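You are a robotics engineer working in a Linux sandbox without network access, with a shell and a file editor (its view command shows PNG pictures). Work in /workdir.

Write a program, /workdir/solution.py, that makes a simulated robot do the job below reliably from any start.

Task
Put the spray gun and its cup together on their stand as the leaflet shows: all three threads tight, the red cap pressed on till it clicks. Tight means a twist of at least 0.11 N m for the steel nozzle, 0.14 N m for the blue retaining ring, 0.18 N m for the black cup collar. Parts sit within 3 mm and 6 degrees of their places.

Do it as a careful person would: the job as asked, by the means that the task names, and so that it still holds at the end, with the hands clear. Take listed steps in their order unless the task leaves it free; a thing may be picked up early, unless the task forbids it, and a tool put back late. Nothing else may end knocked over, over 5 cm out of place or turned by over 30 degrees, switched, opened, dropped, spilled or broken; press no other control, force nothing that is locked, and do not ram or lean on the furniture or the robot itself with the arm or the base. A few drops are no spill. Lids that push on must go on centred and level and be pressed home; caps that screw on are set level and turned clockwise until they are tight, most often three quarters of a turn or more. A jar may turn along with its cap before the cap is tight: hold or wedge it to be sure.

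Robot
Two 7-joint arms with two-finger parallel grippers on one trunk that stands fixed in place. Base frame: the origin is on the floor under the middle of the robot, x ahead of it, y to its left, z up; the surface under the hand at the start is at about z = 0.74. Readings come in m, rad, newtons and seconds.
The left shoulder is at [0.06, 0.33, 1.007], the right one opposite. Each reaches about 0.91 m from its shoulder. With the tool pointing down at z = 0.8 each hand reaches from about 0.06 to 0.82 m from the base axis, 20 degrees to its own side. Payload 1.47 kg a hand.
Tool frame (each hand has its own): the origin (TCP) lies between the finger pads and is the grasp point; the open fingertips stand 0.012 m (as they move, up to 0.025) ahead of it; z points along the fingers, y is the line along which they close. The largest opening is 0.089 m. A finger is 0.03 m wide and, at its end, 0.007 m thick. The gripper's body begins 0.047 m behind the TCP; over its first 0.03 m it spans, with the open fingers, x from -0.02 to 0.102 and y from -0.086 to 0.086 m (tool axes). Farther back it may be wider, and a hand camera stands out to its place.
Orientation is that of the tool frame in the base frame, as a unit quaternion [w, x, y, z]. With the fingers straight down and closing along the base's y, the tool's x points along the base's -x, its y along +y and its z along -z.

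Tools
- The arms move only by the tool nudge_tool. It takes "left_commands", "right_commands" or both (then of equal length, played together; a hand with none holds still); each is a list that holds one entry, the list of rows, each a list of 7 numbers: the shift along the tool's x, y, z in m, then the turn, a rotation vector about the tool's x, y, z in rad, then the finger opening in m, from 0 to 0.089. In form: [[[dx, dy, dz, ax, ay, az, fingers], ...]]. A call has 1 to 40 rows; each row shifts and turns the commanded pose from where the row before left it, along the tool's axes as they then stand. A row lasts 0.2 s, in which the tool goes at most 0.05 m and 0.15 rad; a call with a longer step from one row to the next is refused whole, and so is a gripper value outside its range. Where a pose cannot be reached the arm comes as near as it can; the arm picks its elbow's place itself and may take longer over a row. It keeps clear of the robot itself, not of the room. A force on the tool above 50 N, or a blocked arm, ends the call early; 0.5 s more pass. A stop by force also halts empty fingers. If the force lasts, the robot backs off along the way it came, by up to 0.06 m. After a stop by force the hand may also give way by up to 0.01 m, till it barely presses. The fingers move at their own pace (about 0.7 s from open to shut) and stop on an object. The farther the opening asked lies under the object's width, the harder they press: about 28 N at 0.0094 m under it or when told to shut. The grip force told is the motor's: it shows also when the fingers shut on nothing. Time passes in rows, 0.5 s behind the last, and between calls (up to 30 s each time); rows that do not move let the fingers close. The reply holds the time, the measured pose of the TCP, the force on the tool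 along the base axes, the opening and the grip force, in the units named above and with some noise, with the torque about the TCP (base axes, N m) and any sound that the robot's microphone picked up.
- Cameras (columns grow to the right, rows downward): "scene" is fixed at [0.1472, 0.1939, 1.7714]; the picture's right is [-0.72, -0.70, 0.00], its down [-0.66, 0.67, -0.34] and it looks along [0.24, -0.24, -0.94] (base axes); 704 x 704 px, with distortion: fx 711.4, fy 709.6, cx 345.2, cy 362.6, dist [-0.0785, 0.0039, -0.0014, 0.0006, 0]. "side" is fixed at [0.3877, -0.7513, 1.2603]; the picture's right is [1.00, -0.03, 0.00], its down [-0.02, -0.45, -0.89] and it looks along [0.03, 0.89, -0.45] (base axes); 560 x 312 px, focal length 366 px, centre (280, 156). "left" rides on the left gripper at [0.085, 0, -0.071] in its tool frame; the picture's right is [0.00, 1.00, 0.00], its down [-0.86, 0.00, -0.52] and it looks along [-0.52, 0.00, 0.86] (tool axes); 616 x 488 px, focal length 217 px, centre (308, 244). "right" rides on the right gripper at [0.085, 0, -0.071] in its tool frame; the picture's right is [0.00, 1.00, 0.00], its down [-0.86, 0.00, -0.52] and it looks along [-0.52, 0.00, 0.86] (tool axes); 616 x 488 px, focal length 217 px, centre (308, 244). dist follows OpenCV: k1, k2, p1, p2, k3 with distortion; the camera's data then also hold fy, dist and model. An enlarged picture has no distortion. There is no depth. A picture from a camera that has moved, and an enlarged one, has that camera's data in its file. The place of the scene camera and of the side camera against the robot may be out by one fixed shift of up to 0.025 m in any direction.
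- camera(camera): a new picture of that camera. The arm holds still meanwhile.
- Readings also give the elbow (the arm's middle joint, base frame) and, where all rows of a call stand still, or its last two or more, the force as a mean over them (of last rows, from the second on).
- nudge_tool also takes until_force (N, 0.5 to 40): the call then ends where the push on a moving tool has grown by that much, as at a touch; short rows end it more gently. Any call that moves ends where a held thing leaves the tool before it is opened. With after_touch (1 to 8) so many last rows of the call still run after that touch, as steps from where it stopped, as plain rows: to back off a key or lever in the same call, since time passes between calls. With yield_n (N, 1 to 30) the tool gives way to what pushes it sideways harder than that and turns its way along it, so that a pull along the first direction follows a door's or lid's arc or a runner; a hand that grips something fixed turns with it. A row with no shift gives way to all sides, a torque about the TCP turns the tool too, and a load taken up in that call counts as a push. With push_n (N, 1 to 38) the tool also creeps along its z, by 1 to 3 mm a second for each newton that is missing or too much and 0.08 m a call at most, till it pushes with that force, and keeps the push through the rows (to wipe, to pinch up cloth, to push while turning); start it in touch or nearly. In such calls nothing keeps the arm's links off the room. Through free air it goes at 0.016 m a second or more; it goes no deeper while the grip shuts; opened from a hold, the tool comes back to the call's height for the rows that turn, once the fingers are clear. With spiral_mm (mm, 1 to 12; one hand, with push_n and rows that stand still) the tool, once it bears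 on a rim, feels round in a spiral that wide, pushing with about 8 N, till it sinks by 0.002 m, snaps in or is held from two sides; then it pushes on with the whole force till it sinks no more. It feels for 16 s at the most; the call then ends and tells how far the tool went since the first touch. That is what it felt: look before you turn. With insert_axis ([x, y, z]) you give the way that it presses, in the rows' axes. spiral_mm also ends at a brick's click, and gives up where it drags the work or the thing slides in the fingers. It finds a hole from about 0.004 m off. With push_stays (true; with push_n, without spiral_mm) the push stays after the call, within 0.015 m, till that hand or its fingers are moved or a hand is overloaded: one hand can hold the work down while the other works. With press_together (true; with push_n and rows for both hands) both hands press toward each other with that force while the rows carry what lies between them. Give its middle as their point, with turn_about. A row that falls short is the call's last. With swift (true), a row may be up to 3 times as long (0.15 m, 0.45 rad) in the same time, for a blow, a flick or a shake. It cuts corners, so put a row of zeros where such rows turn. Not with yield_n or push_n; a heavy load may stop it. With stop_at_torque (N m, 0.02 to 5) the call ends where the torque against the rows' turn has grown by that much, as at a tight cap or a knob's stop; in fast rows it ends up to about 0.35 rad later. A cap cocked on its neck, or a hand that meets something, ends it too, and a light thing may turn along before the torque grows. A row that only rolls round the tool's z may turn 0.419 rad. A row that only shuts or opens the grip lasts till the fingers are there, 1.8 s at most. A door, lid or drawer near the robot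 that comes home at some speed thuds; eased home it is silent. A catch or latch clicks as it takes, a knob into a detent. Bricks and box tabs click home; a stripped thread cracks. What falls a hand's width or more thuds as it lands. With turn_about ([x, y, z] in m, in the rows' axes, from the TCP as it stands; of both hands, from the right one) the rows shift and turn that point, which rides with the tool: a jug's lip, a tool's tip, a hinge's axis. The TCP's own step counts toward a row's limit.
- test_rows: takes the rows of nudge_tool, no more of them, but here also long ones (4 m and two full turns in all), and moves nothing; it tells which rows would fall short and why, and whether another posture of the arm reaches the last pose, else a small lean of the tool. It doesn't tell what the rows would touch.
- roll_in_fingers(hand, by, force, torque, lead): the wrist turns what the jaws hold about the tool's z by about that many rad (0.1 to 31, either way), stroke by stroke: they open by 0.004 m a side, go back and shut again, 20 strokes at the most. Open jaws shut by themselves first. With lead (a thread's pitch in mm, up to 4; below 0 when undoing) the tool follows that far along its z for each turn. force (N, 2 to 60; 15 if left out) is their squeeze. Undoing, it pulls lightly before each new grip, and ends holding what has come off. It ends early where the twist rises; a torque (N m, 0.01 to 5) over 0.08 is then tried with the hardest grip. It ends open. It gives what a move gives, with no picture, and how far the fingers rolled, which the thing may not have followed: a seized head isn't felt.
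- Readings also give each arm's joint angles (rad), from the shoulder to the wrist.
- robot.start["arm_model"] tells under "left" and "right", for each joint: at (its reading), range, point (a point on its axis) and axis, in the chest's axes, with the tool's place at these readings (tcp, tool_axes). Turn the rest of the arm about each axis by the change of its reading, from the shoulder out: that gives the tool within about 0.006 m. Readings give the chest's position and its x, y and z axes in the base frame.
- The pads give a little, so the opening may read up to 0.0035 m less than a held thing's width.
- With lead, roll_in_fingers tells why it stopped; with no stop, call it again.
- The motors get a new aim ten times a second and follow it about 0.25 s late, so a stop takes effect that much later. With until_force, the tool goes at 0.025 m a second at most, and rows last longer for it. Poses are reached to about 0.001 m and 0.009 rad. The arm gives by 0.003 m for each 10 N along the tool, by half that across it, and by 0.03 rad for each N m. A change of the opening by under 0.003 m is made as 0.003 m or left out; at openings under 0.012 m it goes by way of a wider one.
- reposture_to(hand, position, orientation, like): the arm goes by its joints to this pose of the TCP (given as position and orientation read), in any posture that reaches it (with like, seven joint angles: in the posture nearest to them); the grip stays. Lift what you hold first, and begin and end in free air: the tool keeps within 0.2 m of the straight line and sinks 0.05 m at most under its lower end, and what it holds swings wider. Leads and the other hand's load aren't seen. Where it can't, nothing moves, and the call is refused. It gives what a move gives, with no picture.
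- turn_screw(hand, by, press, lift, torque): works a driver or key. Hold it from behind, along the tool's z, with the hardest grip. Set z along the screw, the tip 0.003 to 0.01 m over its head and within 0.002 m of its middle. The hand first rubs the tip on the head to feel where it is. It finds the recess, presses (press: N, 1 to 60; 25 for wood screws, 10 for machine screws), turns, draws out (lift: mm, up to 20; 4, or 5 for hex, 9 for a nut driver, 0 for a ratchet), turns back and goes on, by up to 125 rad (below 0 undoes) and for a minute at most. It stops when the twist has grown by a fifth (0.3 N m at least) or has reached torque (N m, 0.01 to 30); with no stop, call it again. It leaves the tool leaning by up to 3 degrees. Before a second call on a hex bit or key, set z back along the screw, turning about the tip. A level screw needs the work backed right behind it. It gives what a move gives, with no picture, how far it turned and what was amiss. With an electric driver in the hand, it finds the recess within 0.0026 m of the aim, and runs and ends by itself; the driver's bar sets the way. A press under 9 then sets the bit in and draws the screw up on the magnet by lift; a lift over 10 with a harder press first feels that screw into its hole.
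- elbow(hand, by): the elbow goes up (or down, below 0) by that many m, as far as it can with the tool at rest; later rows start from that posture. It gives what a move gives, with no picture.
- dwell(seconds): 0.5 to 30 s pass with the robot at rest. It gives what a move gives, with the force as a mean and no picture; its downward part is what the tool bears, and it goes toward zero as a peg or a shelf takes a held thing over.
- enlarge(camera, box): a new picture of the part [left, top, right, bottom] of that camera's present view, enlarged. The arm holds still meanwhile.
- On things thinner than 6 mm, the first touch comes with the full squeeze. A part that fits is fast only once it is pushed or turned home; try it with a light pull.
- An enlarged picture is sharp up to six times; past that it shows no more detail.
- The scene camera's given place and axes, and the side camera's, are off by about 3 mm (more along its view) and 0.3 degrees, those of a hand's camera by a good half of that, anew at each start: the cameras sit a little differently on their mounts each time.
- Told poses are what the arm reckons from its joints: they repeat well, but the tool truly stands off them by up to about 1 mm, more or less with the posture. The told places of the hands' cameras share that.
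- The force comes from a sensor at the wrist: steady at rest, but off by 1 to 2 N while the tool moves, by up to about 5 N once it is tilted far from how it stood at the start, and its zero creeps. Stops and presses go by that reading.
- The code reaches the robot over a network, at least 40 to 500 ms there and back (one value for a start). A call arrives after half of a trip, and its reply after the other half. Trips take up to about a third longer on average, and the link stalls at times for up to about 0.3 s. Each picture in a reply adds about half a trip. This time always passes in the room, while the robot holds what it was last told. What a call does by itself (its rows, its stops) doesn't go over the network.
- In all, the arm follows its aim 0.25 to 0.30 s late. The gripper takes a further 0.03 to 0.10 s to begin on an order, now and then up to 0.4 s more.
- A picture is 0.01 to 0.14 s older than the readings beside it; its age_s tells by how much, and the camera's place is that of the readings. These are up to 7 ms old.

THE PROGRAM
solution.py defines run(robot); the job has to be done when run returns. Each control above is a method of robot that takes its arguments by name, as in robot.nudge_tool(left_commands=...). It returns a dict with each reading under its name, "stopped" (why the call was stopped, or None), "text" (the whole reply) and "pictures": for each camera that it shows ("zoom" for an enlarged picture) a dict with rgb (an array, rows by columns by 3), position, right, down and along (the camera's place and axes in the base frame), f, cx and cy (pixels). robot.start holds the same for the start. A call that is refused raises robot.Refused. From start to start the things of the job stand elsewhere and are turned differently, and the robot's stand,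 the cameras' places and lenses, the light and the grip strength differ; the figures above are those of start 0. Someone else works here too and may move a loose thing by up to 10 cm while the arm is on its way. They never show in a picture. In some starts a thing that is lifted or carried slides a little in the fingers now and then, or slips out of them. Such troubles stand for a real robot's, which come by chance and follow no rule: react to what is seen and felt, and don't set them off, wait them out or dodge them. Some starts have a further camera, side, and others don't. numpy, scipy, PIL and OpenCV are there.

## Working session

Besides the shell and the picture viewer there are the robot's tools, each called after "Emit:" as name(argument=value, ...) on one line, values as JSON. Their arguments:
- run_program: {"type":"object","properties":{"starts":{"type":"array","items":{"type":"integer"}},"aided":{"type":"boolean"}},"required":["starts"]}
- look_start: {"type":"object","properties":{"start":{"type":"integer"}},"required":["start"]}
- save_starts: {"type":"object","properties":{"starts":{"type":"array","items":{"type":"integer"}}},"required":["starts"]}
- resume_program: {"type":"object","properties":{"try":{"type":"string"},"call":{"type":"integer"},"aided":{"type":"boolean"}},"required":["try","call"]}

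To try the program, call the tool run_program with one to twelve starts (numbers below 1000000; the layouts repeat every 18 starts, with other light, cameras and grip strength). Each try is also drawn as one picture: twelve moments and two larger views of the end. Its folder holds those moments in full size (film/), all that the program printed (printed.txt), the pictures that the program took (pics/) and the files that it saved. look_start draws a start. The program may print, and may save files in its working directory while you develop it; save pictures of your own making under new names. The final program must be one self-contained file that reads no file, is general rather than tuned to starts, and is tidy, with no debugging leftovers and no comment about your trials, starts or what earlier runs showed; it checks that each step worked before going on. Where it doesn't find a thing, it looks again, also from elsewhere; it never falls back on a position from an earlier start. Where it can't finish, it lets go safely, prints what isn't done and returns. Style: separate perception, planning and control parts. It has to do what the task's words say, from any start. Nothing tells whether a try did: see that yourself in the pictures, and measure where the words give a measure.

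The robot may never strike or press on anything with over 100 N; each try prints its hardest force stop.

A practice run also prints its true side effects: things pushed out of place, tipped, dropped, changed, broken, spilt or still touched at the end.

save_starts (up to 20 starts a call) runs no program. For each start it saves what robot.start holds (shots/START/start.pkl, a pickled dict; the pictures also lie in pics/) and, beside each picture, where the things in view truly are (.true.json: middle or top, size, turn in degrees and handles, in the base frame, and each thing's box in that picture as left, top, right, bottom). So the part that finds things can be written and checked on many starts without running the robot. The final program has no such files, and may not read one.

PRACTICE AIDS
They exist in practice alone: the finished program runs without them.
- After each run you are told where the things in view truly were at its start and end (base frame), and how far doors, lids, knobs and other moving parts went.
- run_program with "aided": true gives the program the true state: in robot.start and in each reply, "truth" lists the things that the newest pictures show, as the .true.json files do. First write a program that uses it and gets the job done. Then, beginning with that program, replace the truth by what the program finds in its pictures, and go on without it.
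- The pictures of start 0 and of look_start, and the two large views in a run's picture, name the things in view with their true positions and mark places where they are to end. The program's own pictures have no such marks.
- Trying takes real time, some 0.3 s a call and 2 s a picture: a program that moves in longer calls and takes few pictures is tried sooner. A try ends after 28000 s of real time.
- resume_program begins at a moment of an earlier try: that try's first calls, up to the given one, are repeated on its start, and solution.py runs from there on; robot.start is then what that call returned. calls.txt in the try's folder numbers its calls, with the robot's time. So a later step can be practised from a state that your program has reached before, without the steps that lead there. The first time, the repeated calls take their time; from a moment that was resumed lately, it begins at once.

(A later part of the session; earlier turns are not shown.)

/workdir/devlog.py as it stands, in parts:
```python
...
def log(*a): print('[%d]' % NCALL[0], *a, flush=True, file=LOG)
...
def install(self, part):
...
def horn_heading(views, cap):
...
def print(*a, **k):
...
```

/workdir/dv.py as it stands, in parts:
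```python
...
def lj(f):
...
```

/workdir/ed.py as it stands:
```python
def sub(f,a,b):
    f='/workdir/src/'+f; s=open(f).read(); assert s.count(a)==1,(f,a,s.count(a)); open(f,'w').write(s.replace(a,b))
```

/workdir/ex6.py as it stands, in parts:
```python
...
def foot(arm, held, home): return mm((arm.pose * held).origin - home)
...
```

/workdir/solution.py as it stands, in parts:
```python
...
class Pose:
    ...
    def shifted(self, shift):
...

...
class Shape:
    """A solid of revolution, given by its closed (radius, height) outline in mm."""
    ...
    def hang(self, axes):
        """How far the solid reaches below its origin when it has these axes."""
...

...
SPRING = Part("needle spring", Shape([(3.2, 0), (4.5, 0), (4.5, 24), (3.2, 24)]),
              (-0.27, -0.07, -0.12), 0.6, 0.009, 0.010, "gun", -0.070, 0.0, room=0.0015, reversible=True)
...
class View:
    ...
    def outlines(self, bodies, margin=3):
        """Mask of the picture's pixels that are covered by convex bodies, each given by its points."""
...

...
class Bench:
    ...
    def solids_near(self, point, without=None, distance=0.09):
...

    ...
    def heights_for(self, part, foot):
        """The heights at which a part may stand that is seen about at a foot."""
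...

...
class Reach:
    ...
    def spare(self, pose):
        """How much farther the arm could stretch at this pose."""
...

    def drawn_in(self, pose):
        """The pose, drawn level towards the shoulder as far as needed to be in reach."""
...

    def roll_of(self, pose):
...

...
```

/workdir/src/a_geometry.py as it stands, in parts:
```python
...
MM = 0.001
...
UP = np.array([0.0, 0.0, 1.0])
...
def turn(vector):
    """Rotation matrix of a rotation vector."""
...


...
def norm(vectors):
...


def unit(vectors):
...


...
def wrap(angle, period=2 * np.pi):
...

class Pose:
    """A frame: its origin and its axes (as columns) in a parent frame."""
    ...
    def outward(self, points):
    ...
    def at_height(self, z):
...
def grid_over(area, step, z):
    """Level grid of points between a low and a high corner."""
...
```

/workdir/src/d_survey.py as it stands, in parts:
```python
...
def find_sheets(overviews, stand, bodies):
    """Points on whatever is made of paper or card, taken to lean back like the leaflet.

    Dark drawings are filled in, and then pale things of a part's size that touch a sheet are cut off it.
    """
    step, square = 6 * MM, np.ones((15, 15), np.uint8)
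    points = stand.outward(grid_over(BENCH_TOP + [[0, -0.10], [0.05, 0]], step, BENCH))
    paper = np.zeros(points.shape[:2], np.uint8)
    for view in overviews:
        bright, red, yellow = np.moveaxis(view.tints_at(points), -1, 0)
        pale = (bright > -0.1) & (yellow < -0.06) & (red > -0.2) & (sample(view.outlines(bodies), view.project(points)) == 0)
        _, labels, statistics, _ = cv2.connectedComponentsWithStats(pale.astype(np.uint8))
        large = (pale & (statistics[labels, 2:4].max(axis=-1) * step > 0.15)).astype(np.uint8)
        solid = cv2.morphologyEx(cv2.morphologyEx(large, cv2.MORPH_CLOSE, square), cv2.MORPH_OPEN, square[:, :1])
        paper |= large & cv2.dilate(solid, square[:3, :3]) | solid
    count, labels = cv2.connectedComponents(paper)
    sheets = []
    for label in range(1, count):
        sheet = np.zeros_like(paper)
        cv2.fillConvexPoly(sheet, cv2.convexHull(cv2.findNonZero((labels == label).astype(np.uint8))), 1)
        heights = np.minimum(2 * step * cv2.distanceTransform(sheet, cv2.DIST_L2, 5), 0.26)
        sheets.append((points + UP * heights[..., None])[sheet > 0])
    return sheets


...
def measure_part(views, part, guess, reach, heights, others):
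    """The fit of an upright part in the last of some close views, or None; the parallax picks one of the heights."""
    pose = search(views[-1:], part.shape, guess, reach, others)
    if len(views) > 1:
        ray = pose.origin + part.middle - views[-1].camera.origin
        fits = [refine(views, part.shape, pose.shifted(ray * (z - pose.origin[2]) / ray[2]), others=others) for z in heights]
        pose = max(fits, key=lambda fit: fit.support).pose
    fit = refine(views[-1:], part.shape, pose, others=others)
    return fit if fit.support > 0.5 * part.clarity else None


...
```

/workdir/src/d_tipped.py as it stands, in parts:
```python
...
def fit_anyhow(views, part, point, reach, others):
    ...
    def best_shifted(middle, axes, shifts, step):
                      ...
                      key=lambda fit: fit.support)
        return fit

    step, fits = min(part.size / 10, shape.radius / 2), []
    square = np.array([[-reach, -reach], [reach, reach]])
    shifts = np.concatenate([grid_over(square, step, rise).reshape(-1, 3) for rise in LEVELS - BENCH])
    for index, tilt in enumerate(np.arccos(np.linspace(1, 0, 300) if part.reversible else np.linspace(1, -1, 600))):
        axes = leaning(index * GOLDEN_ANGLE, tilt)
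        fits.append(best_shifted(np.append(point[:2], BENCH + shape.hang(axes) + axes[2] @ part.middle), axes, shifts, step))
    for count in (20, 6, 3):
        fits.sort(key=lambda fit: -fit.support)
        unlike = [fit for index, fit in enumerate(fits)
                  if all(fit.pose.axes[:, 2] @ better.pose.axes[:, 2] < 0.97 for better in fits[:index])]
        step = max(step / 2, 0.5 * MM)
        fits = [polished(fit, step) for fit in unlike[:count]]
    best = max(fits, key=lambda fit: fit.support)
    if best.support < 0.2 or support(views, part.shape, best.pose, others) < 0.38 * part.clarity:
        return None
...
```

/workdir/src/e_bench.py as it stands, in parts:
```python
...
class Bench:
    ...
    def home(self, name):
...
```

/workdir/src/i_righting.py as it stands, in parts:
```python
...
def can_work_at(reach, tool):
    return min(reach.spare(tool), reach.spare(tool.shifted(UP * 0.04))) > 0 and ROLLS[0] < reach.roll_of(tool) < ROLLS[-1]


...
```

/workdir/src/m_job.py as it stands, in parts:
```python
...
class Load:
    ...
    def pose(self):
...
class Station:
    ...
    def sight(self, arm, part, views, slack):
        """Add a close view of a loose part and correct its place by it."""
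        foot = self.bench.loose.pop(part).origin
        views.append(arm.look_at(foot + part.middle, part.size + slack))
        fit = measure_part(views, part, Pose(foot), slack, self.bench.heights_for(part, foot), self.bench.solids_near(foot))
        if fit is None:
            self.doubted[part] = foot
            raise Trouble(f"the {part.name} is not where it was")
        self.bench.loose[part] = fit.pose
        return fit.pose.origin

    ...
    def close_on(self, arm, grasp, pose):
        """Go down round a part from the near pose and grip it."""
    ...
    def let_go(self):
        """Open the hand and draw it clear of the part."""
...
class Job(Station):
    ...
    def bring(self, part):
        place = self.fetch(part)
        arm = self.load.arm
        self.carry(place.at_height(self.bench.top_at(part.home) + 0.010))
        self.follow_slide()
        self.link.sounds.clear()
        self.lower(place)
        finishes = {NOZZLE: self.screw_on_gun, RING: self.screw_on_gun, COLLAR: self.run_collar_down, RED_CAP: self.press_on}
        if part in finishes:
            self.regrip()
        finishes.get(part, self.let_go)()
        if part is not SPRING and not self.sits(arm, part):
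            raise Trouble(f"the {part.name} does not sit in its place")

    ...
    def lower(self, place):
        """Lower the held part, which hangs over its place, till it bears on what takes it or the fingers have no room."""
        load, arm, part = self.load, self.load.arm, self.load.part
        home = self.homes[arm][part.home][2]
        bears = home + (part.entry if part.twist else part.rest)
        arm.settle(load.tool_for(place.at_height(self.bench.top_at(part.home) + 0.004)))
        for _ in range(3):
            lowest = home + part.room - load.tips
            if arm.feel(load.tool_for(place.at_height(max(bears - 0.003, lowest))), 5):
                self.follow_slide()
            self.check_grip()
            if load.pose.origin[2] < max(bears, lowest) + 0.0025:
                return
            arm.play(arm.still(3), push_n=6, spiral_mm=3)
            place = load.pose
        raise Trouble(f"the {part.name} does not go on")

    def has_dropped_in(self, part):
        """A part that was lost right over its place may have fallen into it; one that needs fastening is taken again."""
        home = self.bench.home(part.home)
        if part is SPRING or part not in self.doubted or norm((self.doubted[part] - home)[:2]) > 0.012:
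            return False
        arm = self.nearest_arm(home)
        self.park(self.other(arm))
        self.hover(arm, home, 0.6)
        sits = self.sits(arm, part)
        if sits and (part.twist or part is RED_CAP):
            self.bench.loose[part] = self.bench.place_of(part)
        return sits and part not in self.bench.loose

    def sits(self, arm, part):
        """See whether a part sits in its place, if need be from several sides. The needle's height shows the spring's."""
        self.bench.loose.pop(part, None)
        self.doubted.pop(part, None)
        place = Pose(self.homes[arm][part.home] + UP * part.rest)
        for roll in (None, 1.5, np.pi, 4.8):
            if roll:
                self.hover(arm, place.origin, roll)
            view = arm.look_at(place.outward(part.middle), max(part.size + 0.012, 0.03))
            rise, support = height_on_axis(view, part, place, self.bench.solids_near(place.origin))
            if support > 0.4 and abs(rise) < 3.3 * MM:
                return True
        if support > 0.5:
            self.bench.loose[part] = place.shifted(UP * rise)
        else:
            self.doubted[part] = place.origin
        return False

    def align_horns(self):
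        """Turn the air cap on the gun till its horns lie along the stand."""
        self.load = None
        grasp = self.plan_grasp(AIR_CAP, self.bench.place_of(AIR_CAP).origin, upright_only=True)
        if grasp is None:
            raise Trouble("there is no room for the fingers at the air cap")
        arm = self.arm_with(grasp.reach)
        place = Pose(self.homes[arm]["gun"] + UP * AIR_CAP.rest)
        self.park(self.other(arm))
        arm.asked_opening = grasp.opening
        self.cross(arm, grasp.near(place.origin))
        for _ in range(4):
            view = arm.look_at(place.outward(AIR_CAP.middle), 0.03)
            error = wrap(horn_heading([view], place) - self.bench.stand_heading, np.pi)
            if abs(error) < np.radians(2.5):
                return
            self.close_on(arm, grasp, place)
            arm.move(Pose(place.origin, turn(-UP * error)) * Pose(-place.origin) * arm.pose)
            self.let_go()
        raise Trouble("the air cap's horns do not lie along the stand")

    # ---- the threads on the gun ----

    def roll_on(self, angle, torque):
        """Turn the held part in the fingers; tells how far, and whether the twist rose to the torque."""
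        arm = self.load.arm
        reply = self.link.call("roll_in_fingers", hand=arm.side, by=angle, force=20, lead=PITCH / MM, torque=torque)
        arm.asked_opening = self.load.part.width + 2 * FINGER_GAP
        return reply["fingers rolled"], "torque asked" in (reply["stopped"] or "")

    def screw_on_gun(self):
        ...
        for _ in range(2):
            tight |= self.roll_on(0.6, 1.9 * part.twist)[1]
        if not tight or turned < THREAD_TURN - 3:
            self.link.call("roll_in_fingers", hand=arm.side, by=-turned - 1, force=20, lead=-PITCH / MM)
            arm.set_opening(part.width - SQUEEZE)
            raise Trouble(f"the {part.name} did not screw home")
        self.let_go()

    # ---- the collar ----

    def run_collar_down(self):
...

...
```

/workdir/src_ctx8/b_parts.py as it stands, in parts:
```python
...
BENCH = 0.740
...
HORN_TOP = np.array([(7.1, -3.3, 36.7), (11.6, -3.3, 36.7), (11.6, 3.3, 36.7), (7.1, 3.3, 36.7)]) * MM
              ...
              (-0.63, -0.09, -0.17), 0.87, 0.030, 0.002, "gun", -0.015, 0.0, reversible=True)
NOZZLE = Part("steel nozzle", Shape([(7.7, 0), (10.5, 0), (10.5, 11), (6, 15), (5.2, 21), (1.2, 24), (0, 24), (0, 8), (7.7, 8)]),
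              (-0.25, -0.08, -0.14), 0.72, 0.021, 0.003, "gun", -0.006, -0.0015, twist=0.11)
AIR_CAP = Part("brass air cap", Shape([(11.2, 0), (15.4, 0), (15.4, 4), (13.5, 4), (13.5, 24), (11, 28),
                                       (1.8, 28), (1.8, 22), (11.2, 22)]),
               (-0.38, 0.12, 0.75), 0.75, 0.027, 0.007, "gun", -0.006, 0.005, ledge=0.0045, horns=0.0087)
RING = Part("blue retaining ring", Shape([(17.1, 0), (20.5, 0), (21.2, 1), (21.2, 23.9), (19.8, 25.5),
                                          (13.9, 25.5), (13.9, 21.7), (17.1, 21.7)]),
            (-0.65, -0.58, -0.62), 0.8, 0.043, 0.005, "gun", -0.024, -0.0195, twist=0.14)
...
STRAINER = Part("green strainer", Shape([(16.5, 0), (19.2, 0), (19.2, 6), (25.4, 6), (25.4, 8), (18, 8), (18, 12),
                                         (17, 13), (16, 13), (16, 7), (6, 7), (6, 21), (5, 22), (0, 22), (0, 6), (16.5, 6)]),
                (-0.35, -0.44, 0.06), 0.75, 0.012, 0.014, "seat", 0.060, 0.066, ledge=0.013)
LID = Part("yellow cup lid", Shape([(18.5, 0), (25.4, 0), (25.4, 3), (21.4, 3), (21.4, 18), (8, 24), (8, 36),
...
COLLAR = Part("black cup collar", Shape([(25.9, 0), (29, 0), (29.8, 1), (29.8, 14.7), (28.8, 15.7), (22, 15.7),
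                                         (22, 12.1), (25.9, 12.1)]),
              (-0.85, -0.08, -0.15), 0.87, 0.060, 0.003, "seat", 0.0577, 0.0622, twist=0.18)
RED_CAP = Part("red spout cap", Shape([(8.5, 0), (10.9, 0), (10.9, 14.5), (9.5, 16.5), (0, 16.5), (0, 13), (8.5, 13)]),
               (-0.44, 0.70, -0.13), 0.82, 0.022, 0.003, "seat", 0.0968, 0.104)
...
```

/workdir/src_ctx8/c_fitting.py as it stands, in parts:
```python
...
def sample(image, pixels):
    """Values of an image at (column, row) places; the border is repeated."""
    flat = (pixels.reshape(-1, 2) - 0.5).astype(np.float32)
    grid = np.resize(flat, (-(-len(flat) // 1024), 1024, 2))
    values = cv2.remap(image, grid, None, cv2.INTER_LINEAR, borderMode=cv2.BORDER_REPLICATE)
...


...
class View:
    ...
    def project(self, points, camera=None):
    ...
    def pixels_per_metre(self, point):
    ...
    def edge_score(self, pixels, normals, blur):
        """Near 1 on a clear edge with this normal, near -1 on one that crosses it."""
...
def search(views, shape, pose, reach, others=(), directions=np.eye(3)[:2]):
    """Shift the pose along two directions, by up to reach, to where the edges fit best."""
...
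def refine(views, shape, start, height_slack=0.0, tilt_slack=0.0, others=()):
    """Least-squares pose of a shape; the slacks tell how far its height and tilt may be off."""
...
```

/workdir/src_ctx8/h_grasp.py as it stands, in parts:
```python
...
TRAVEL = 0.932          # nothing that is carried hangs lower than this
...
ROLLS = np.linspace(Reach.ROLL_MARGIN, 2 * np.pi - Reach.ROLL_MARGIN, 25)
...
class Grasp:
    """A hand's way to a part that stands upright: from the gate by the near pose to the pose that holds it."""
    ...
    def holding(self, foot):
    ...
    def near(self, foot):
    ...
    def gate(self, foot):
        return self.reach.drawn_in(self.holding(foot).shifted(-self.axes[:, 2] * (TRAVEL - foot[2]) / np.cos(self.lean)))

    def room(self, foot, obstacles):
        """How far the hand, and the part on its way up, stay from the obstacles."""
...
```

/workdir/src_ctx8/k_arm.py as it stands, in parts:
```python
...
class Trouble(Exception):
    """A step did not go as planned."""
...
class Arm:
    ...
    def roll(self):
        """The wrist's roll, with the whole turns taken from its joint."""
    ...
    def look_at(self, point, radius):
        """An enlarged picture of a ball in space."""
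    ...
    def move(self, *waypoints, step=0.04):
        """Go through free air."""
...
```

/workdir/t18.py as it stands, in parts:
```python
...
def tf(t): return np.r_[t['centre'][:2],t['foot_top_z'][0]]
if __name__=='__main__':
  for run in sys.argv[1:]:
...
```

```bash
cd /workdir; ls runs | tail -50 | tr '\n' ' '; echo; for d in runs/027* runs/033* runs/037*; do echo -n "$d: "; grep -h "fitted blue" $d/log.txt | tail -1 | sed 's/.*true//' | tr '\n' ' '; grep -h "horns" $d/log.txt | tail -1 | sed 's/.*horns//' | tr '\n' ' ';  grep -c spiral $d/log.txt; done
```

```text
027_start125 028_start130 028_start131 028_start132 028_start133 029_start130 029_start131 029_start132 029_start133 030_start130 031_start134 031_start135 032_start140 032_start141 032_start142 032_start143 033_start144 033_start145 033_start146 033_start147 033_start148 033_start149 033_start150 033_start151 033_start152 033_start153 033_start154 033_start155 034_start156 034_start157 034_start158 034_start159 034_start160 034_start161 034_start162 034_start163 035_start164 036_start152 037_start165 037_start166 037_start170 037_start171 037_start173 037_start174 037_start175 037_start176 037_start177 037_start178 037_start179 037_start182 
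runs/027_start109:  ([-0.1, -0.1, 0.0], 0, 26.0) -89.0 0
runs/027_start112:  ([0.8, -0.1, 0.0], 0, 81.0) 80.0 0
runs/027_start113: 0
runs/027_start115: 0
runs/027_start117:  ([0.2, -0.8, 0.0], 0, -113.0) -95.0 0
runs/027_start118:  ([-0.1, -0.0, 0.0], 0, 3.0) 91.0 0
runs/027_start120: 0
runs/027_start121:  ([-0.6, -0.1, 0.0], 0, -139.0) 89.0 0
runs/027_start122: 0
runs/027_start123:  ([0.4, -0.3, 0.0], 0, 99.0) -90.0 0
runs/027_start124:  ([0.2, -0.3, 0.0], 0, -19.0) -90.0 0
runs/027_start125:  ([0.2, 0.3, 0.0], 0, -47.0) -88.0 0
runs/033_start144:  ([0.1, 0.1, 0.0], 0, -90.0) 89.0  91.0 true 90.0 stand 90.0 0
runs/033_start145:  ([0.4, 0.2, 0.0], 0, 21.0) -89.0  91.5 true -89.0 stand 90.1 0
runs/033_start146:  ([0.0, -0.6, 0.0], 0, -163.0) -89.0  91.0 true -89.0 stand 90.2 0
runs/033_start147:  89.0 true -92.0 stand 90.1 0
runs/033_start148: 0
runs/033_start149:  ([-0.1, -0.4, 0.0], 0, 138.0) 90.0  88.0 true 91.0 stand 90.0 0
runs/033_start150:  ([-0.4, -0.8, 0.0], 0, 69.0) -89.0  92.5 true -86.0 stand 90.1 0
runs/033_start151:  ([-0.4, -0.4, 0.0], 0, 123.0) -90.0  88.5 true -90.0 stand 89.9 0
runs/033_start152: 0
runs/033_start153: 0
runs/033_start154:  ([0.1, -0.6, 0.0], 0, 6.0) -92.0  88.5 true -92.0 stand 90.1 0
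runs/033_start155: 0
runs/037_start165:  ([-0.0, -0.3, 0.0], 0, 2.0) -88.0  90.0 true -90.0 stand 90.0 0
runs/037_start166:  ([-0.5, 0.1, 0.0], 0, 83.0) 90.0  88.5 true 90.0 stand 90.0 0
runs/037_start170:  ([0.1, 0.2, 0.0], 0, -145.0) -89.0  91.0 true -89.0 stand 89.9 0
runs/037_start171:  ([-0.2, 0.4, 0.0], 0, -111.0) -90.0  90.0 true -90.0 stand 90.1 0
runs/037_start173:  ([0.6, -0.2, 0.0], 0, 70.0) 89.0  88.5 true 89.0 stand 90.0 0
runs/037_start174:  ([-1.2, -0.5, 0.0], 0, 65.0) 89.0  88.0 true 89.0 stand 90.0 0
runs/037_start175:  ([-0.2, -0.2, 0.0], 0, -140.0) 91.0  90.0 true 91.0 stand 89.9 0
runs/037_start176:  ([0.4, 0.5, 0.0], 0, -167.0) -90.0  90.5 true -90.0 stand 90.1 0
runs/037_start177:  ([-0.2, -0.2, 0.0], 0, 95.0) -86.0  90.5 true -90.0 stand 90.2 0
runs/037_start178:  ([0.4, -1.0, 0.0], 0, -18.0) -90.0  89.0 true -90.0 stand 90.1 0
runs/037_start179:  ([-0.3, 0.2, 0.0], 0, -49.0) -89.0  91.0 true -89.0 stand 90.1 0
runs/037_start182:  ([-0.2, 0.2, 0.0], 0, -162.0) -89.0  90.5 true -89.0 stand 90.0 0
```

```bash
cd /workdir; grep -n -A22 "state retaining_ring" runs/037_start177/log.txt | cut -c1-420; cat t35.py
```

```text
57:[194] state retaining_ring
58-[194] plan blue retaining ring [442.9, -170.1, 740.0] right roll 5.2 lean 0 aside 0 room 42 t 383.1
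59-[200]   measure blue retaining ring v200 ([442.9, -169.9, 740.0], 'shift', [-0.0, 0.1, 0.0], 0.62) true ([0.1, -0.1, 0.0], 0)
60-[202]   measure blue retaining ring v202 ([443.2, -169.2, 740.0], 'shift', [0.3, 0.7, 0.0], 0.65) true ([-0.2, -0.8, 0.0], 0)
61-[208]   in hand blue retaining ring v208 w 0.0422 slide 0.2 match 0.78 true ([1.1, 0.1, -0.1], 0)
62-[214]   in hand blue retaining ring v214 w 0.0422 slide -0.2 match 0.50 true ([1.2, 0.6, 1.6], 4)
63-[215]     nudge_tool right | the right tool went since the first touch: [-0.0038, 0.0019, -0.0085] stopped in row 3 (right hand): it sank and bears again, or is held from two sides; the commanded pose is now the measured one | F [0.1, -1.0, 0.7]
64-[217]   in hand blue retaining ring v217 w 0.0419 slide -1.2 match 0.44 true ([0.1, 0.2, 1.8], 5)
65-[218]     nudge_tool right | the right tool went since the first touch: [0.003, -0.0016, -0.0191] stopped in row 3 (right hand): it sank and bears again, or is held from two sides; the commanded pose is now the measured one | F [0.0, 0.5, 1.1]
66-[219]   lowered [-0.3, 0.4, -19.2] F [-1.4 -1.   4.9]
67-[220]     roll_in_fingers right | fingers rolled: 16.406 strokes: 6 | F [0.1, 0.1, 0.4]
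68-[221]     roll_in_fingers right | fingers rolled: 2.199 strokes: 3 stopped: the twist at the wrist rose to the torque asked for | F [0.2, 0.1, 0.4]
69-[222]     roll_in_fingers right | fingers rolled: 0.017 strokes: 2 stopped: the twist at the wrist rose to the torque asked for | F [0.2, 0.3, 0.4]
70-[223]     roll_in_fingers right | fingers rolled: 0.017 strokes: 2 stopped: the twist at the wrist rose to the torque asked for | F [0.2, 0.2, 0.6]
71-[226]   fitted blue retaining ring v226 rise 1.0 support 0.86 true ([-0.2, -0.2, 0.0], 0, 95.0) -86.0
72-[226] state outer_cup
73-[226] plan grey outer cup [448.3, 280.2, 740.0] left roll 5.9 lean 0 aside 0 room 49 t 554.7
74-[232]   measure grey outer cup v232 ([448.3, 280.1, 740.0], 'shift', [0.0, -0.1, 0.0], 0.6) true ([1.7, -0.1, 0.0], 0)
75-[234]   measure grey outer cup v234 ([449.5, 280.3, 740.0], 'shift', [1.2, 0.2, 0.0], 0.55) true ([0.5, -0.3, 0.0], 0)
76-[240]   in hand grey outer cup v240 w 0.0515 slide 0.0 match 0.87 true ([0.6, -1.0, 0.1], 0)
77-[246]   in hand grey outer cup v246 w 0.0515 slide -0.2 match 0.87 true ([-0.0, -1.4, 0.1], 0)
78-[246]   lowered [0.3, 0.2, 0.1] F [ 0.1 -0.1  0.9]
79-[249]   fitted grey outer cup v249 rise 1.0 support 0.73 true ([1.4, -0.7, 0.0], 0, 57.0)
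from t18 import *
ims=[]
for d in sorted(glob.glob('runs/037_*')+glob.glob('runs/033_*')):
    L=open(d+'/log.txt').read();m=re.findall(r'in hand blue retaining ring (v\d+)',L)
    if not m or 'fitted blue' not in L: continue
    v=lj(d+'/'+m[-1]);T={t['name']:t for t in pickle.load(open(d+'/'+m[-1]+'.pkl','rb'))['truth']}
    cal=[ast.literal_eval(x) for x in re.findall(r'calibrate (\(.*\))',L)][:2];gun=np.mean([c[1][0] for c in cal],0)/1000
    h=horn_heading([v],Pose(gun+UP*AIR_CAP.rest));t=T.get('brass air cap')
    print(d[-3:],m[-1],'%.1f'%np.degrees(h),t and t['yaw']%180,'cam heading %d'%np.degrees(heading_and_lean(v.tool.axes)[0]),end=' | ');ims.append(cv2.resize(v.rgb[:,:,::-1],(308,244)))
cv2.imwrite('pics/g.png',np.hstack(ims[:5]))
```

```bash
cd /workdir; cp -r src src_ctx9; cat > e1.py <<'EOF'
from ed import sub
sub('m_job.py', '''        finishes = {NOZZLE: self.screw_on_gun, RING: self.screw_on_gun, COLLAR: self.run_collar_down, RED_CAP: self.press_on}
''', '''        finishes = {NOZZLE: self.screw_on_gun, RING: self.fasten_ring, COLLAR: self.run_collar_down, RED_CAP: self.press_on}
''')
s=open('src/m_job.py').read()
a=s.index('    def align_horns(self):'); b=s.index('    # ---- the threads on the gun ----')
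s=s[:a]+'''    def align_horns(self):
        """The hand that is at the gun turns the air cap, by its top, till the horns lie along the stand."""
        arm = min(self.arms, key=lambda arm: norm(arm.pose.origin - self.bench.home("gun")))
        place = Pose(self.homes[arm]["gun"] + UP * AIR_CAP.rest)
        grasp = Grasp(arm.reach, arm.reach.pose(place.origin, arm.roll).axes, 0.0, AIR_CAP, tips=0.016)
        for _ in range(4):
            arm.asked_opening = grasp.opening
            arm.move(grasp.near(place.origin))
            view = arm.look_at(place.outward(AIR_CAP.middle), 0.03)
            error = wrap(horn_heading([view], place) - self.bench.stand_heading, np.pi)
            if abs(error) < np.radians(2.5):
                return
            self.close_on(arm, grasp, place)
            try:
                arm.move(Pose(place.origin, turn(-UP * error)) * Pose(-place.origin) * arm.pose)
            finally:
                self.let_go()
        raise Trouble("the air cap's horns do not lie along the stand")

'''+s[b:]
open('src/m_job.py','w').write(s)
sub('m_job.py', '''    # ---- the collar ----
''', '''    def fasten_ring(self):
        """The ring may have turned the air cap on its way down, so the horns are set again before it is screwed on."""
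        arm = self.load.arm
        grasp = Grasp(arm.reach, arm.pose.axes, 0.0, RING, RING.tips)
        self.bench.loose[RING] = Pose(self.homes[arm]["gun"]).at_height(self.load.pose.origin[2])
        self.let_go()
        self.align_horns()
        arm.asked_opening = grasp.opening
        self.close_on(arm, grasp, self.bench.loose[RING])
        del self.bench.loose[RING]
        self.screw_on_gun()

    # ---- the collar ----
''')
EOF
python3 e1.py; cat > ex15.py <<'EOF'

def experiment(job):
    job.install(RING)
    log('second: turn horns off, with the ring loose')
EOF
cat > ex16.py <<'EOF'

def experiment(job):
    align = job.align_horns
    def twisted():
        st = job.bench.stand
        job.bench.stand = Pose(st.origin, st.axes @ turn(UP * 0.3)); align()
        job.bench.stand = st; log('back'); align()
    job.align_horns = twisted
    job.install(RING)
EOF
python3 mkresume.py 037_start177 retaining_ring; ./build.sh blob.py devlog.py ex16.py
```

```text
/workdir/runs/037_start177/state_retaining_ring.pkl call 194
2343 solution.py
```

```bash
cd /workdir; grep -n "PRINT" runs/037_start177/log.txt | head; grep -c . runs/037_start177/calls.txt; sed -n 190,197p runs/037_start177/calls.txt | cut -c1-160
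```

```text
106:[324] PRINT Trying again: the left arm was stopped: stopped in row 7 (left hand): the held thing left the tool; the commanded pose is now the measured one.
128:[433] PRINT The gun and its cup are assembled.
433
190 378.3 s reposture_to
191 379.5 s nudge_tool
192 381.4 s reposture_to
193 383.1 s nudge_tool
194 383.1 s enlarge
195 385.1 s nudge_tool
196 387.1 s reposture_to
197 388.3 s nudge_tool
```

Emit:
resume_program(try="037_start177", call=194, aided=true)

```text
start 177: the program ran to its end; ended at 566 s after 59 calls; force stops 0; side effects: none; picture: runs/038_start177/film.png
truly, at the start (base frame, m): needle spring middle [0.494, 0.365, 0.752], turned 79.0 degrees; paint needle middle [0.461, 0.128, 0.775], turned -87.0 degrees; white gasket middle [0.464, 0.073, 0.757], turned -87.0 degrees; black baffle ring middle [0.432, 0.394, 0.744], turned -7.0 degrees; brass air cap middle [0.458, -0.032, 0.758], turned -68.0 degrees; grey outer cup middle [0.45, 0.28, 0.772], turned 23.0 degrees; white cup liner middle [0.615, 0.349, 0.769], turned -21.0 degrees; green strainer middle [0.374, 0.033, 0.751], turned -115.0 degrees; yellow cup lid middle [0.612, -0.086, 0.758], turned 6.0 degrees; steel nozzle middle [0.656, 0.005, 0.752], turned -91.0 degrees; blue retaining ring middle [0.443, -0.17, 0.753], turned 78.0 degrees; black cup collar middle [0.706, 0.355, 0.748], turned 94.0 degrees; red spout cap middle [0.531, -0.135, 0.748], turned -75.0 degrees; white mailer right inner wall middle [0.487, 0.569, 0.741], turned to 0.0 degrees (shut 90.0, open 0.0); orange brush box middle [0.635, 0.525, 0.748], turned -6.0 degrees; white mailer right wall top middle [0.487, 0.598, 0.741], turned to 0.0 degrees (shut 90.0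, open 0.0)
truly, at the end (base frame, m): needle spring middle [0.57, 0.105, 0.826], turned 56.0 degrees; paint needle middle [0.57, 0.105, 0.867], turned -78.0 degrees; white gasket middle [0.57, 0.105, 0.867], turned -76.0 degrees; black baffle ring middle [0.57, 0.105, 0.873], turned -46.0 degrees; brass air cap middle [0.57, 0.105, 0.896], turned -88.0 degrees; grey outer cup middle [0.45, 0.28, 0.772], turned 23.0 degrees; white cup liner middle [0.615, 0.349, 0.769], turned -21.0 degrees; green strainer middle [0.374, 0.033, 0.751], turned -115.0 degrees; yellow cup lid middle [0.612, -0.086, 0.758], turned 6.0 degrees; steel nozzle middle [0.57, 0.105, 0.89], turned -89.0 degrees; blue retaining ring middle [0.57, 0.105, 0.873], turned 90.0 degrees; black cup collar middle [0.706, 0.355, 0.748], turned 94.0 degrees; red spout cap middle [0.531, -0.135, 0.748], turned -75.0 degrees; parts block middle [0.461, 0.123, 0.748], turned -87.0 degrees; spray gun leaflet middle [0.885, 0.151, 0.873], turned -96.0 degrees; white mailer right inner wall middle [0.487, 0.569, 0.741], turned to 0.0 degrees (shut 90.0, open 0.0)
truly, parts that move: white mailer right inner wall turns from 90 (shut) to 0 (open) degrees: 0 at the start, 0 to 0 on the way, 0 at the end; white mailer right wall top turns from 90 (shut) to 0 (open) degrees: 0 at the start, 0 to 0 on the way, 0 at the end; white mailer right front ear turns from 90 (shut) to 0 (open) degrees: -0 at the start, -0 to -0 on the way, -0 at the end; white mailer right outer wall turns from 90 (shut) to 0 (open) degrees: -0 at the start, -0 to -0 on the way, -0 at the end
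```

```bash
cd /workdir; cut -c1-300 runs/038_start177/log.txt
```

```text
[194] state retaining_ring
[194] plan blue retaining ring [442.9, -170.1, 740.0] right roll 5.2 lean 0 aside 0 room 42 t 383.1
[200]   measure blue retaining ring v200 ([442.9, -170.1, 740.0], 'shift', [-0.0, 0.0, 0.0], 0.61) true ([0.1, 0.1, 0.0], 0)
[202]   measure blue retaining ring v202 ([443.3, -169.6, 740.0], 'shift', [0.3, 0.4, 0.0], 0.67) true ([-0.3, -0.4, 0.0], 0)
[208]   in hand blue retaining ring v208 w 0.0422 slide 0.0 match 0.80 true ([-0.2, 0.2, -0.9], 0)
[214]   in hand blue retaining ring v214 w 0.0422 slide 0.0 match 0.60 true ([0.3, 0.2, -0.9], 0)
[214]   lowered [-0.1, 0.1, -20.9] F [ 0.1 -0.3  0.4]
[218]   horns 87.0 true -90.0 stand 107.4
[226]   horns 109.0 true -70.0 stand 107.4
[226] back
[228]   horns 109.0 true -70.0 stand 90.2
[238]   horns 91.0 true -88.0 stand 90.2
[247]     roll_in_fingers right | fingers rolled: 16.232 strokes: 6 | F [0.3, 0.1, 0.5]
[248]     roll_in_fingers right | fingers rolled: 2.199 strokes: 3 stopped: the twist at the wrist rose to the torque asked for | F [0.0, 0.1, 0.3]
[249]     roll_in_fingers right | fingers rolled: 0.017 strokes: 2 stopped: the twist at the wrist rose to the torque asked for | F [-0.1, 0.2, 0.6]
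[250]     roll_in_fingers right | fingers rolled: 0.017 strokes: 2 stopped: the twist at the wrist rose to the torque asked for | F [0.0, 0.1, 0.5]
[253]   fitted blue retaining ring v253 rise 1.5 support 0.91 true ([-0.2, -0.2, 0.0], 0, 90.0) -88.0
```

```bash
cd /workdir; cat > t36.py <<'EOF'
from t18 import *
ims=[]
for n,h in (('v218',87),('v226',109),('v238',91)):
    d='runs/038_start177/';v=lj(d+n);T={t['name']:t for t in pickle.load(open(d+n+'.pkl','rb'))['truth']}
    t=T['brass air cap'];print(t)
    im=np.ascontiguousarray(v.rgb[:,:,::-1]).astype('uint8')
    P=Pose([*t['centre'][:2],t['foot_top_z'][0]],turn(UP*np.radians(t['yaw'])))
    for s in (1,-1):
        for p in v.project(P.outward(HORN_TOP*[s,s,1])): cv2.circle(im,tuple(np.round(p).astype(int).tolist()),2,(0,0,255),-1)
    ims.append(im)
cv2.imwrite('pics/g.png',np.hstack(ims))
EOF
python3 t36.py
```

```text
{'name': 'brass air cap', 'centre': [0.57, 0.105, 0.896], 'size': [0.031, 0.031, 0.037], 'yaw': -90.0, 'tilt': 0, 'foot_top_z': [0.878, 0.915]}
{'name': 'brass air cap', 'centre': [0.57, 0.105, 0.896], 'size': [0.031, 0.031, 0.037], 'yaw': -70.0, 'tilt': 0, 'foot_top_z': [0.878, 0.915]}
{'name': 'brass air cap', 'centre': [0.57, 0.105, 0.896], 'size': [0.031, 0.031, 0.037], 'yaw': -88.0, 'tilt': 0, 'foot_top_z': [0.878, 0.915]}
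```

View /workdir/pics/g.png

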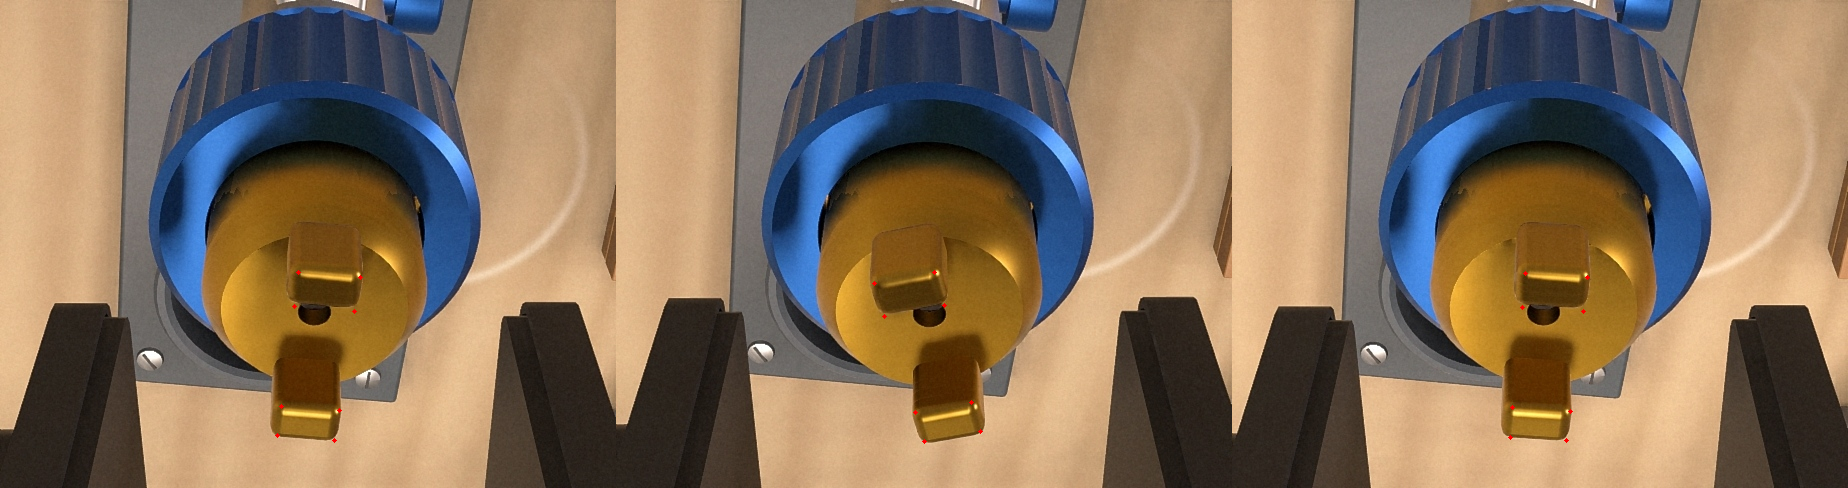

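```bash
cd /workdir; cat > t37.py <<'EOF'
from t18 import *
import t18, sys
cases=[]
for d in sorted(glob.glob('runs/03[378]_*')):
    if not os.path.exists(d+'/log.txt'): continue
    for m in re.finditer(r'\[(\d+)\]\s+horns',open(d+'/log.txt').read()):
        n='%s/v%03d'%(d,int(m.group(1)))
        if not os.path.exists(n+'.pkl'): continue
        T={t['name']:t for t in pickle.load(open(n+'.pkl','rb'))['truth']};t=T.get('brass air cap')
        if not t or t['tilt']>0: continue
        v=lj(n); P=Pose([*t['centre'][:2],t['foot_top_z'][0]])
        P=refine([v],AIR_CAP.shape,search([v],AIR_CAP.shape,P,2*MM)).pose if '038' not in d else P
        cases.append((n,v,P,t['yaw']))
print(len(cases))
def horn(view,cap,top,yaw,skirt=0):
    starts = np.concatenate([top, top * [-1, -1, 1]])
    ends = np.roll(starts.reshape(2, 4, 3), 1, axis=1).reshape(8, 3)
    if skirt:
        ends=np.concatenate([ends,starts-UP*skirt]);starts=np.concatenate([starts,starts])
    points = starts + np.linspace(0.1, 0.9, 7)[:, None, None] * (ends - starts)
    play = grid_over(np.array([[-1, -1], [1, 1]]) * MM, 0.2 * MM, 0).reshape(-1, 1, 1, 3)
    def score(view, pose):
        along = unit(view.project(pose.outward(ends)) - view.project(pose.outward(starts)))
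        blur = np.clip(0.3 * MM * view.pixels_per_metre(cap.origin), 1, 4)
        scores = view.edge_score(view.project(pose.outward(points) + play), along[:, ::-1] * [-1, 1], blur)
        return scores.mean(axis=(1, 2)).max()
    angles = np.arange(-8, 8.1, 0.5)
    s=[score(view, Pose(cap.origin, turn(UP * np.radians(yaw+a)))) for a in angles]
    return angles[np.argmax(s)],max(s)
if __name__=='__main__':
  for r0,r1,w,z,sk in [(7.1,11.6,3.3,36.7,0),(7.1,11.6,3.6,36.7,0),(7.1,11.6,3.9,36.5,0),(6.8,11.8,3.9,36.3,0),(7.1,11.6,3.9,36.3,.006),(6.8,11.8,3.7,36.3,.006),(6.8,11.8,4.0,36.3,.006),(7.1,11.6,3.6,36.3,.006)]:
    top=np.array([(r0,-w,z),(r1,-w,z),(r1,w,z),(r0,w,z)])*MM
    R=np.array([horn(v,P,top,y,sk) for n,v,P,y in cases])
    print(r0,r1,w,z,sk,'mean %.2f rms %.2f max %.1f score %.3f'%(R[:,0].mean(),np.sqrt((R[:,0]**2).mean()),np.abs(R[:,0]).max(),R[:,1].mean()),flush=True)
EOF
sed -i '1a import os' t37.py; time python3 t37.py
```

```text
50
7.1 11.6 3.3 36.7 0 mean -0.17 rms 1.04 max 3.0 score 0.536
7.1 11.6 3.6 36.7 0 mean 0.56 rms 1.19 max 3.0 score 0.527
7.1 11.6 3.9 36.5 0 mean 0.15 rms 0.99 max 3.0 score 0.509
6.8 11.8 3.9 36.3 0 mean 0.29 rms 0.98 max 3.5 score 0.484
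7.1 11.6 3.9 36.3 0.006 mean 0.22 rms 1.06 max 3.5 score 0.475
6.8 11.8 3.7 36.3 0.006 mean 0.08 rms 1.56 max 3.5 score 0.460
6.8 11.8 4.0 36.3 0.006 mean 0.59 rms 1.83 max 5.0 score 0.434
7.1 11.6 3.6 36.3 0.006 mean 0.12 rms 0.89 max 2.0 score 0.480
real	0m27.597s
user	0m25.539s
sys	0m0.748s
```

```bash
cd /workdir; cat > e2.py <<'EOF'
from ed import sub
sub('c_fitting.py', "grid = np.resize(flat, (-(-len(flat) // 1024), 1024, 2))", "grid = np.resize(flat, (len(flat) // 1024 + 1, 1024, 2))")
sub('m_job.py', 'return reply["fingers rolled"], "torque asked"', 'return reply.get("fingers rolled", 0.0), "torque asked"')
EOF
python3 e2.py; ./build.sh; python3 - <<'EOF'
import ast,re,collections
src=open('/workdir/solution.py').read();t=ast.parse(src)
defs=[]
for n in ast.walk(t):
    if isinstance(n,(ast.FunctionDef,ast.ClassDef)): defs.append(n.name)
for n in t.body:
    if isinstance(n,ast.Assign):
        for x in ast.walk(n.targets[0]):
            if isinstance(x,ast.Name): defs.append(x.id)
    if isinstance(n,(ast.Import,ast.ImportFrom)): defs+=[a.asname or a.name for a in n.names]
w=collections.Counter(re.findall(r'\w+',src))
print('unused',[d for d in defs if w[d]<2])
print('long',[(i+1,len(l)) for i,l in enumerate(src.split('\n')) if len(l)>120])
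for f in ast.walk(t):
    if isinstance(f,ast.FunctionDef):
        names=collections.Counter(x.id for x in ast.walk(f) if isinstance(x,ast.Name) and isinstance(x.ctx,ast.Load))
        for a in f.args.args:
            if a.arg!='self' and not names[a.arg]: print('unused arg',f.name,a.arg)
        for x in ast.walk(f):
            if isinstance(x,ast.Name) and isinstance(x.ctx,ast.Store) and x.id!='_' and not names[x.id]: print('unused var',f.name,x.id)
attrs=set(re.findall(r'self\.(\w+)',src)); print([a for a in attrs if w[a]<2])
exec(src)
print(sample(np.zeros((5,5,3),'f4'),np.zeros((0,24,2))).shape, cKDTree(np.zeros((0,2))).query(np.zeros((3,2)))[0])
EOF
```

```text
2179 solution.py
unused ['run', '__mul__']
long [(313, 129), (328, 125), (703, 125), (735, 125), (839, 125), (1104, 121), (1293, 122), (1675, 124), (1957, 124), (1977, 122), (1994, 121), (2007, 122)]
[]
(0, 24, 3) [inf inf inf]
```

```bash
cd /workdir; cat > e3.py <<'EOF'
from ed import sub
sub('b_parts.py', '''Shape([(7.7, 0), (10.5, 0), (10.5, 11), (6, 15), (5.2, 21), (1.2, 24), (0, 24), (0, 8), (7.7, 8)]),''',
 '''Shape([(7.7, 0), (10.5, 0), (10.5, 11), (6, 15), (5.2, 21), (1.2, 24), (0, 24),
                                     (0, 8), (7.7, 8)]),''')
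sub('b_parts.py', '''(17, 13), (16, 13), (16, 7), (6, 7), (6, 21), (5, 22), (0, 22), (0, 6), (16.5, 6)]),''',
 '''(17, 13), (16, 13), (16, 7), (6, 7), (6, 21), (5, 22), (0, 22), (0, 6),
                                         (16.5, 6)]),''')
sub('d_survey.py', '''        pale = (bright > -0.1) & (yellow < -0.06) & (red > -0.2) & (sample(view.outlines(bodies), view.project(points)) == 0)
''', '''        in_the_open = sample(view.outlines(bodies), view.project(points)) == 0
        pale = (bright > -0.1) & (yellow < -0.06) & (red > -0.2) & in_the_open
''')
sub('d_survey.py', '''        fits = [refine(views, part.shape, pose.shifted(ray * (z - pose.origin[2]) / ray[2]), others=others) for z in heights]
        pose = max(fits, key=lambda fit: fit.support).pose
''', '''        guesses = [pose.shifted(ray * (z - pose.origin[2]) / ray[2]) for z in heights]
        pose = max((refine(views, part.shape, at, others=others) for at in guesses), key=lambda fit: fit.support).pose
''')
sub('d_tipped.py', '''        fits.append(best_shifted(np.append(point[:2], BENCH + shape.hang(axes) + axes[2] @ part.middle), axes, shifts, step))
''', '''        on_bench = np.append(point[:2], BENCH + shape.hang(axes) + axes[2] @ part.middle)
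        fits.append(best_shifted(on_bench, axes, shifts, step))
''')
sub('h_grasp.py', '''        return self.reach.drawn_in(self.holding(foot).shifted(-self.axes[:, 2] * (TRAVEL - foot[2]) / np.cos(self.lean)))
''', '''        rise = (TRAVEL - foot[2]) / np.cos(self.lean)
        return self.reach.drawn_in(self.holding(foot).shifted(-self.axes[:, 2] * rise))
''')
sub('i_righting.py', '''    return min(reach.spare(tool), reach.spare(tool.shifted(UP * 0.04))) > 0 and ROLLS[0] < reach.roll_of(tool) < ROLLS[-1]
''', '''    spare = min(reach.spare(tool), reach.spare(tool.shifted(UP * 0.04)))
    return spare > 0 and ROLLS[0] < reach.roll_of(tool) < ROLLS[-1]
''')
sub('m_job.py', '''        fit = measure_part(views, part, Pose(foot), slack, self.bench.heights_for(part, foot), self.bench.solids_near(foot))
''', '''        heights, others = self.bench.heights_for(part, foot), self.bench.solids_near(foot)
        fit = measure_part(views, part, Pose(foot), slack, heights, others)
''')
sub('m_job.py', '''        finishes = {NOZZLE: self.screw_on_gun, RING: self.fasten_ring, COLLAR: self.run_collar_down, RED_CAP: self.press_on}
''', '''        finishes = {NOZZLE: self.screw_on_gun, RING: self.fasten_ring,
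                    COLLAR: self.run_collar_down, RED_CAP: self.press_on}
''')
sub('m_job.py', '''"""Lower the held part, which hangs over its place, till it bears on what takes it or the fingers have no room."""''',
 '''"""Lower the held part from over its place till it bears on what takes it or the fingers have no room."""''')
sub('m_job.py', '''"""A part that was lost right over its place may have fallen into it; one that needs fastening is taken again."""''',
 '''"""A part lost right over its place may have fallen into it; one that needs fastening is taken again."""''')
sub('m_job.py', '''"""See whether a part sits in its place, if need be from several sides. The needle's height shows the spring's."""''',
 '''"""See whether a part sits in its place, if need be from several sides; the needle shows the spring's too."""''')
EOF
python3 e3.py; ./build.sh; awk 'length>120{print FILENAME": "FNR": "length}' solution.py
```

```text
2187 solution.py
```

```bash
cd /workdir; cat > e4.py <<'EOF'
from ed import sub
sub('m_job.py', '''if need be from several sides; the needle shows the spring's too."""''', '''if need be from several sides."""''')
sub('m_job.py', '''        if part is not SPRING and not self.sits(arm, part):
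''', '''        hidden = part is SPRING         # in the gun's bore; the height at which the needle sits tells of it
        if not (hidden or self.sits(arm, part)):
''')
EOF
python3 e4.py; ./build.sh; cp solution.py final_v1.py; tail -12 solution.py
```

```text
2188 solution.py
            self.bench.loose[RED_CAP] = Pose(cap.origin)
            raise Trouble("the red cap did not click")


def run(robot):
    job = Job(robot)
    try:
        job.assemble()
    except Trouble as trouble:
        print(f"Giving up: {trouble}.")
    job.retire()
    print(f"Not done: {', '.join(job.to_do)}." if job.to_do else "The gun and its cup are assembled.")
```

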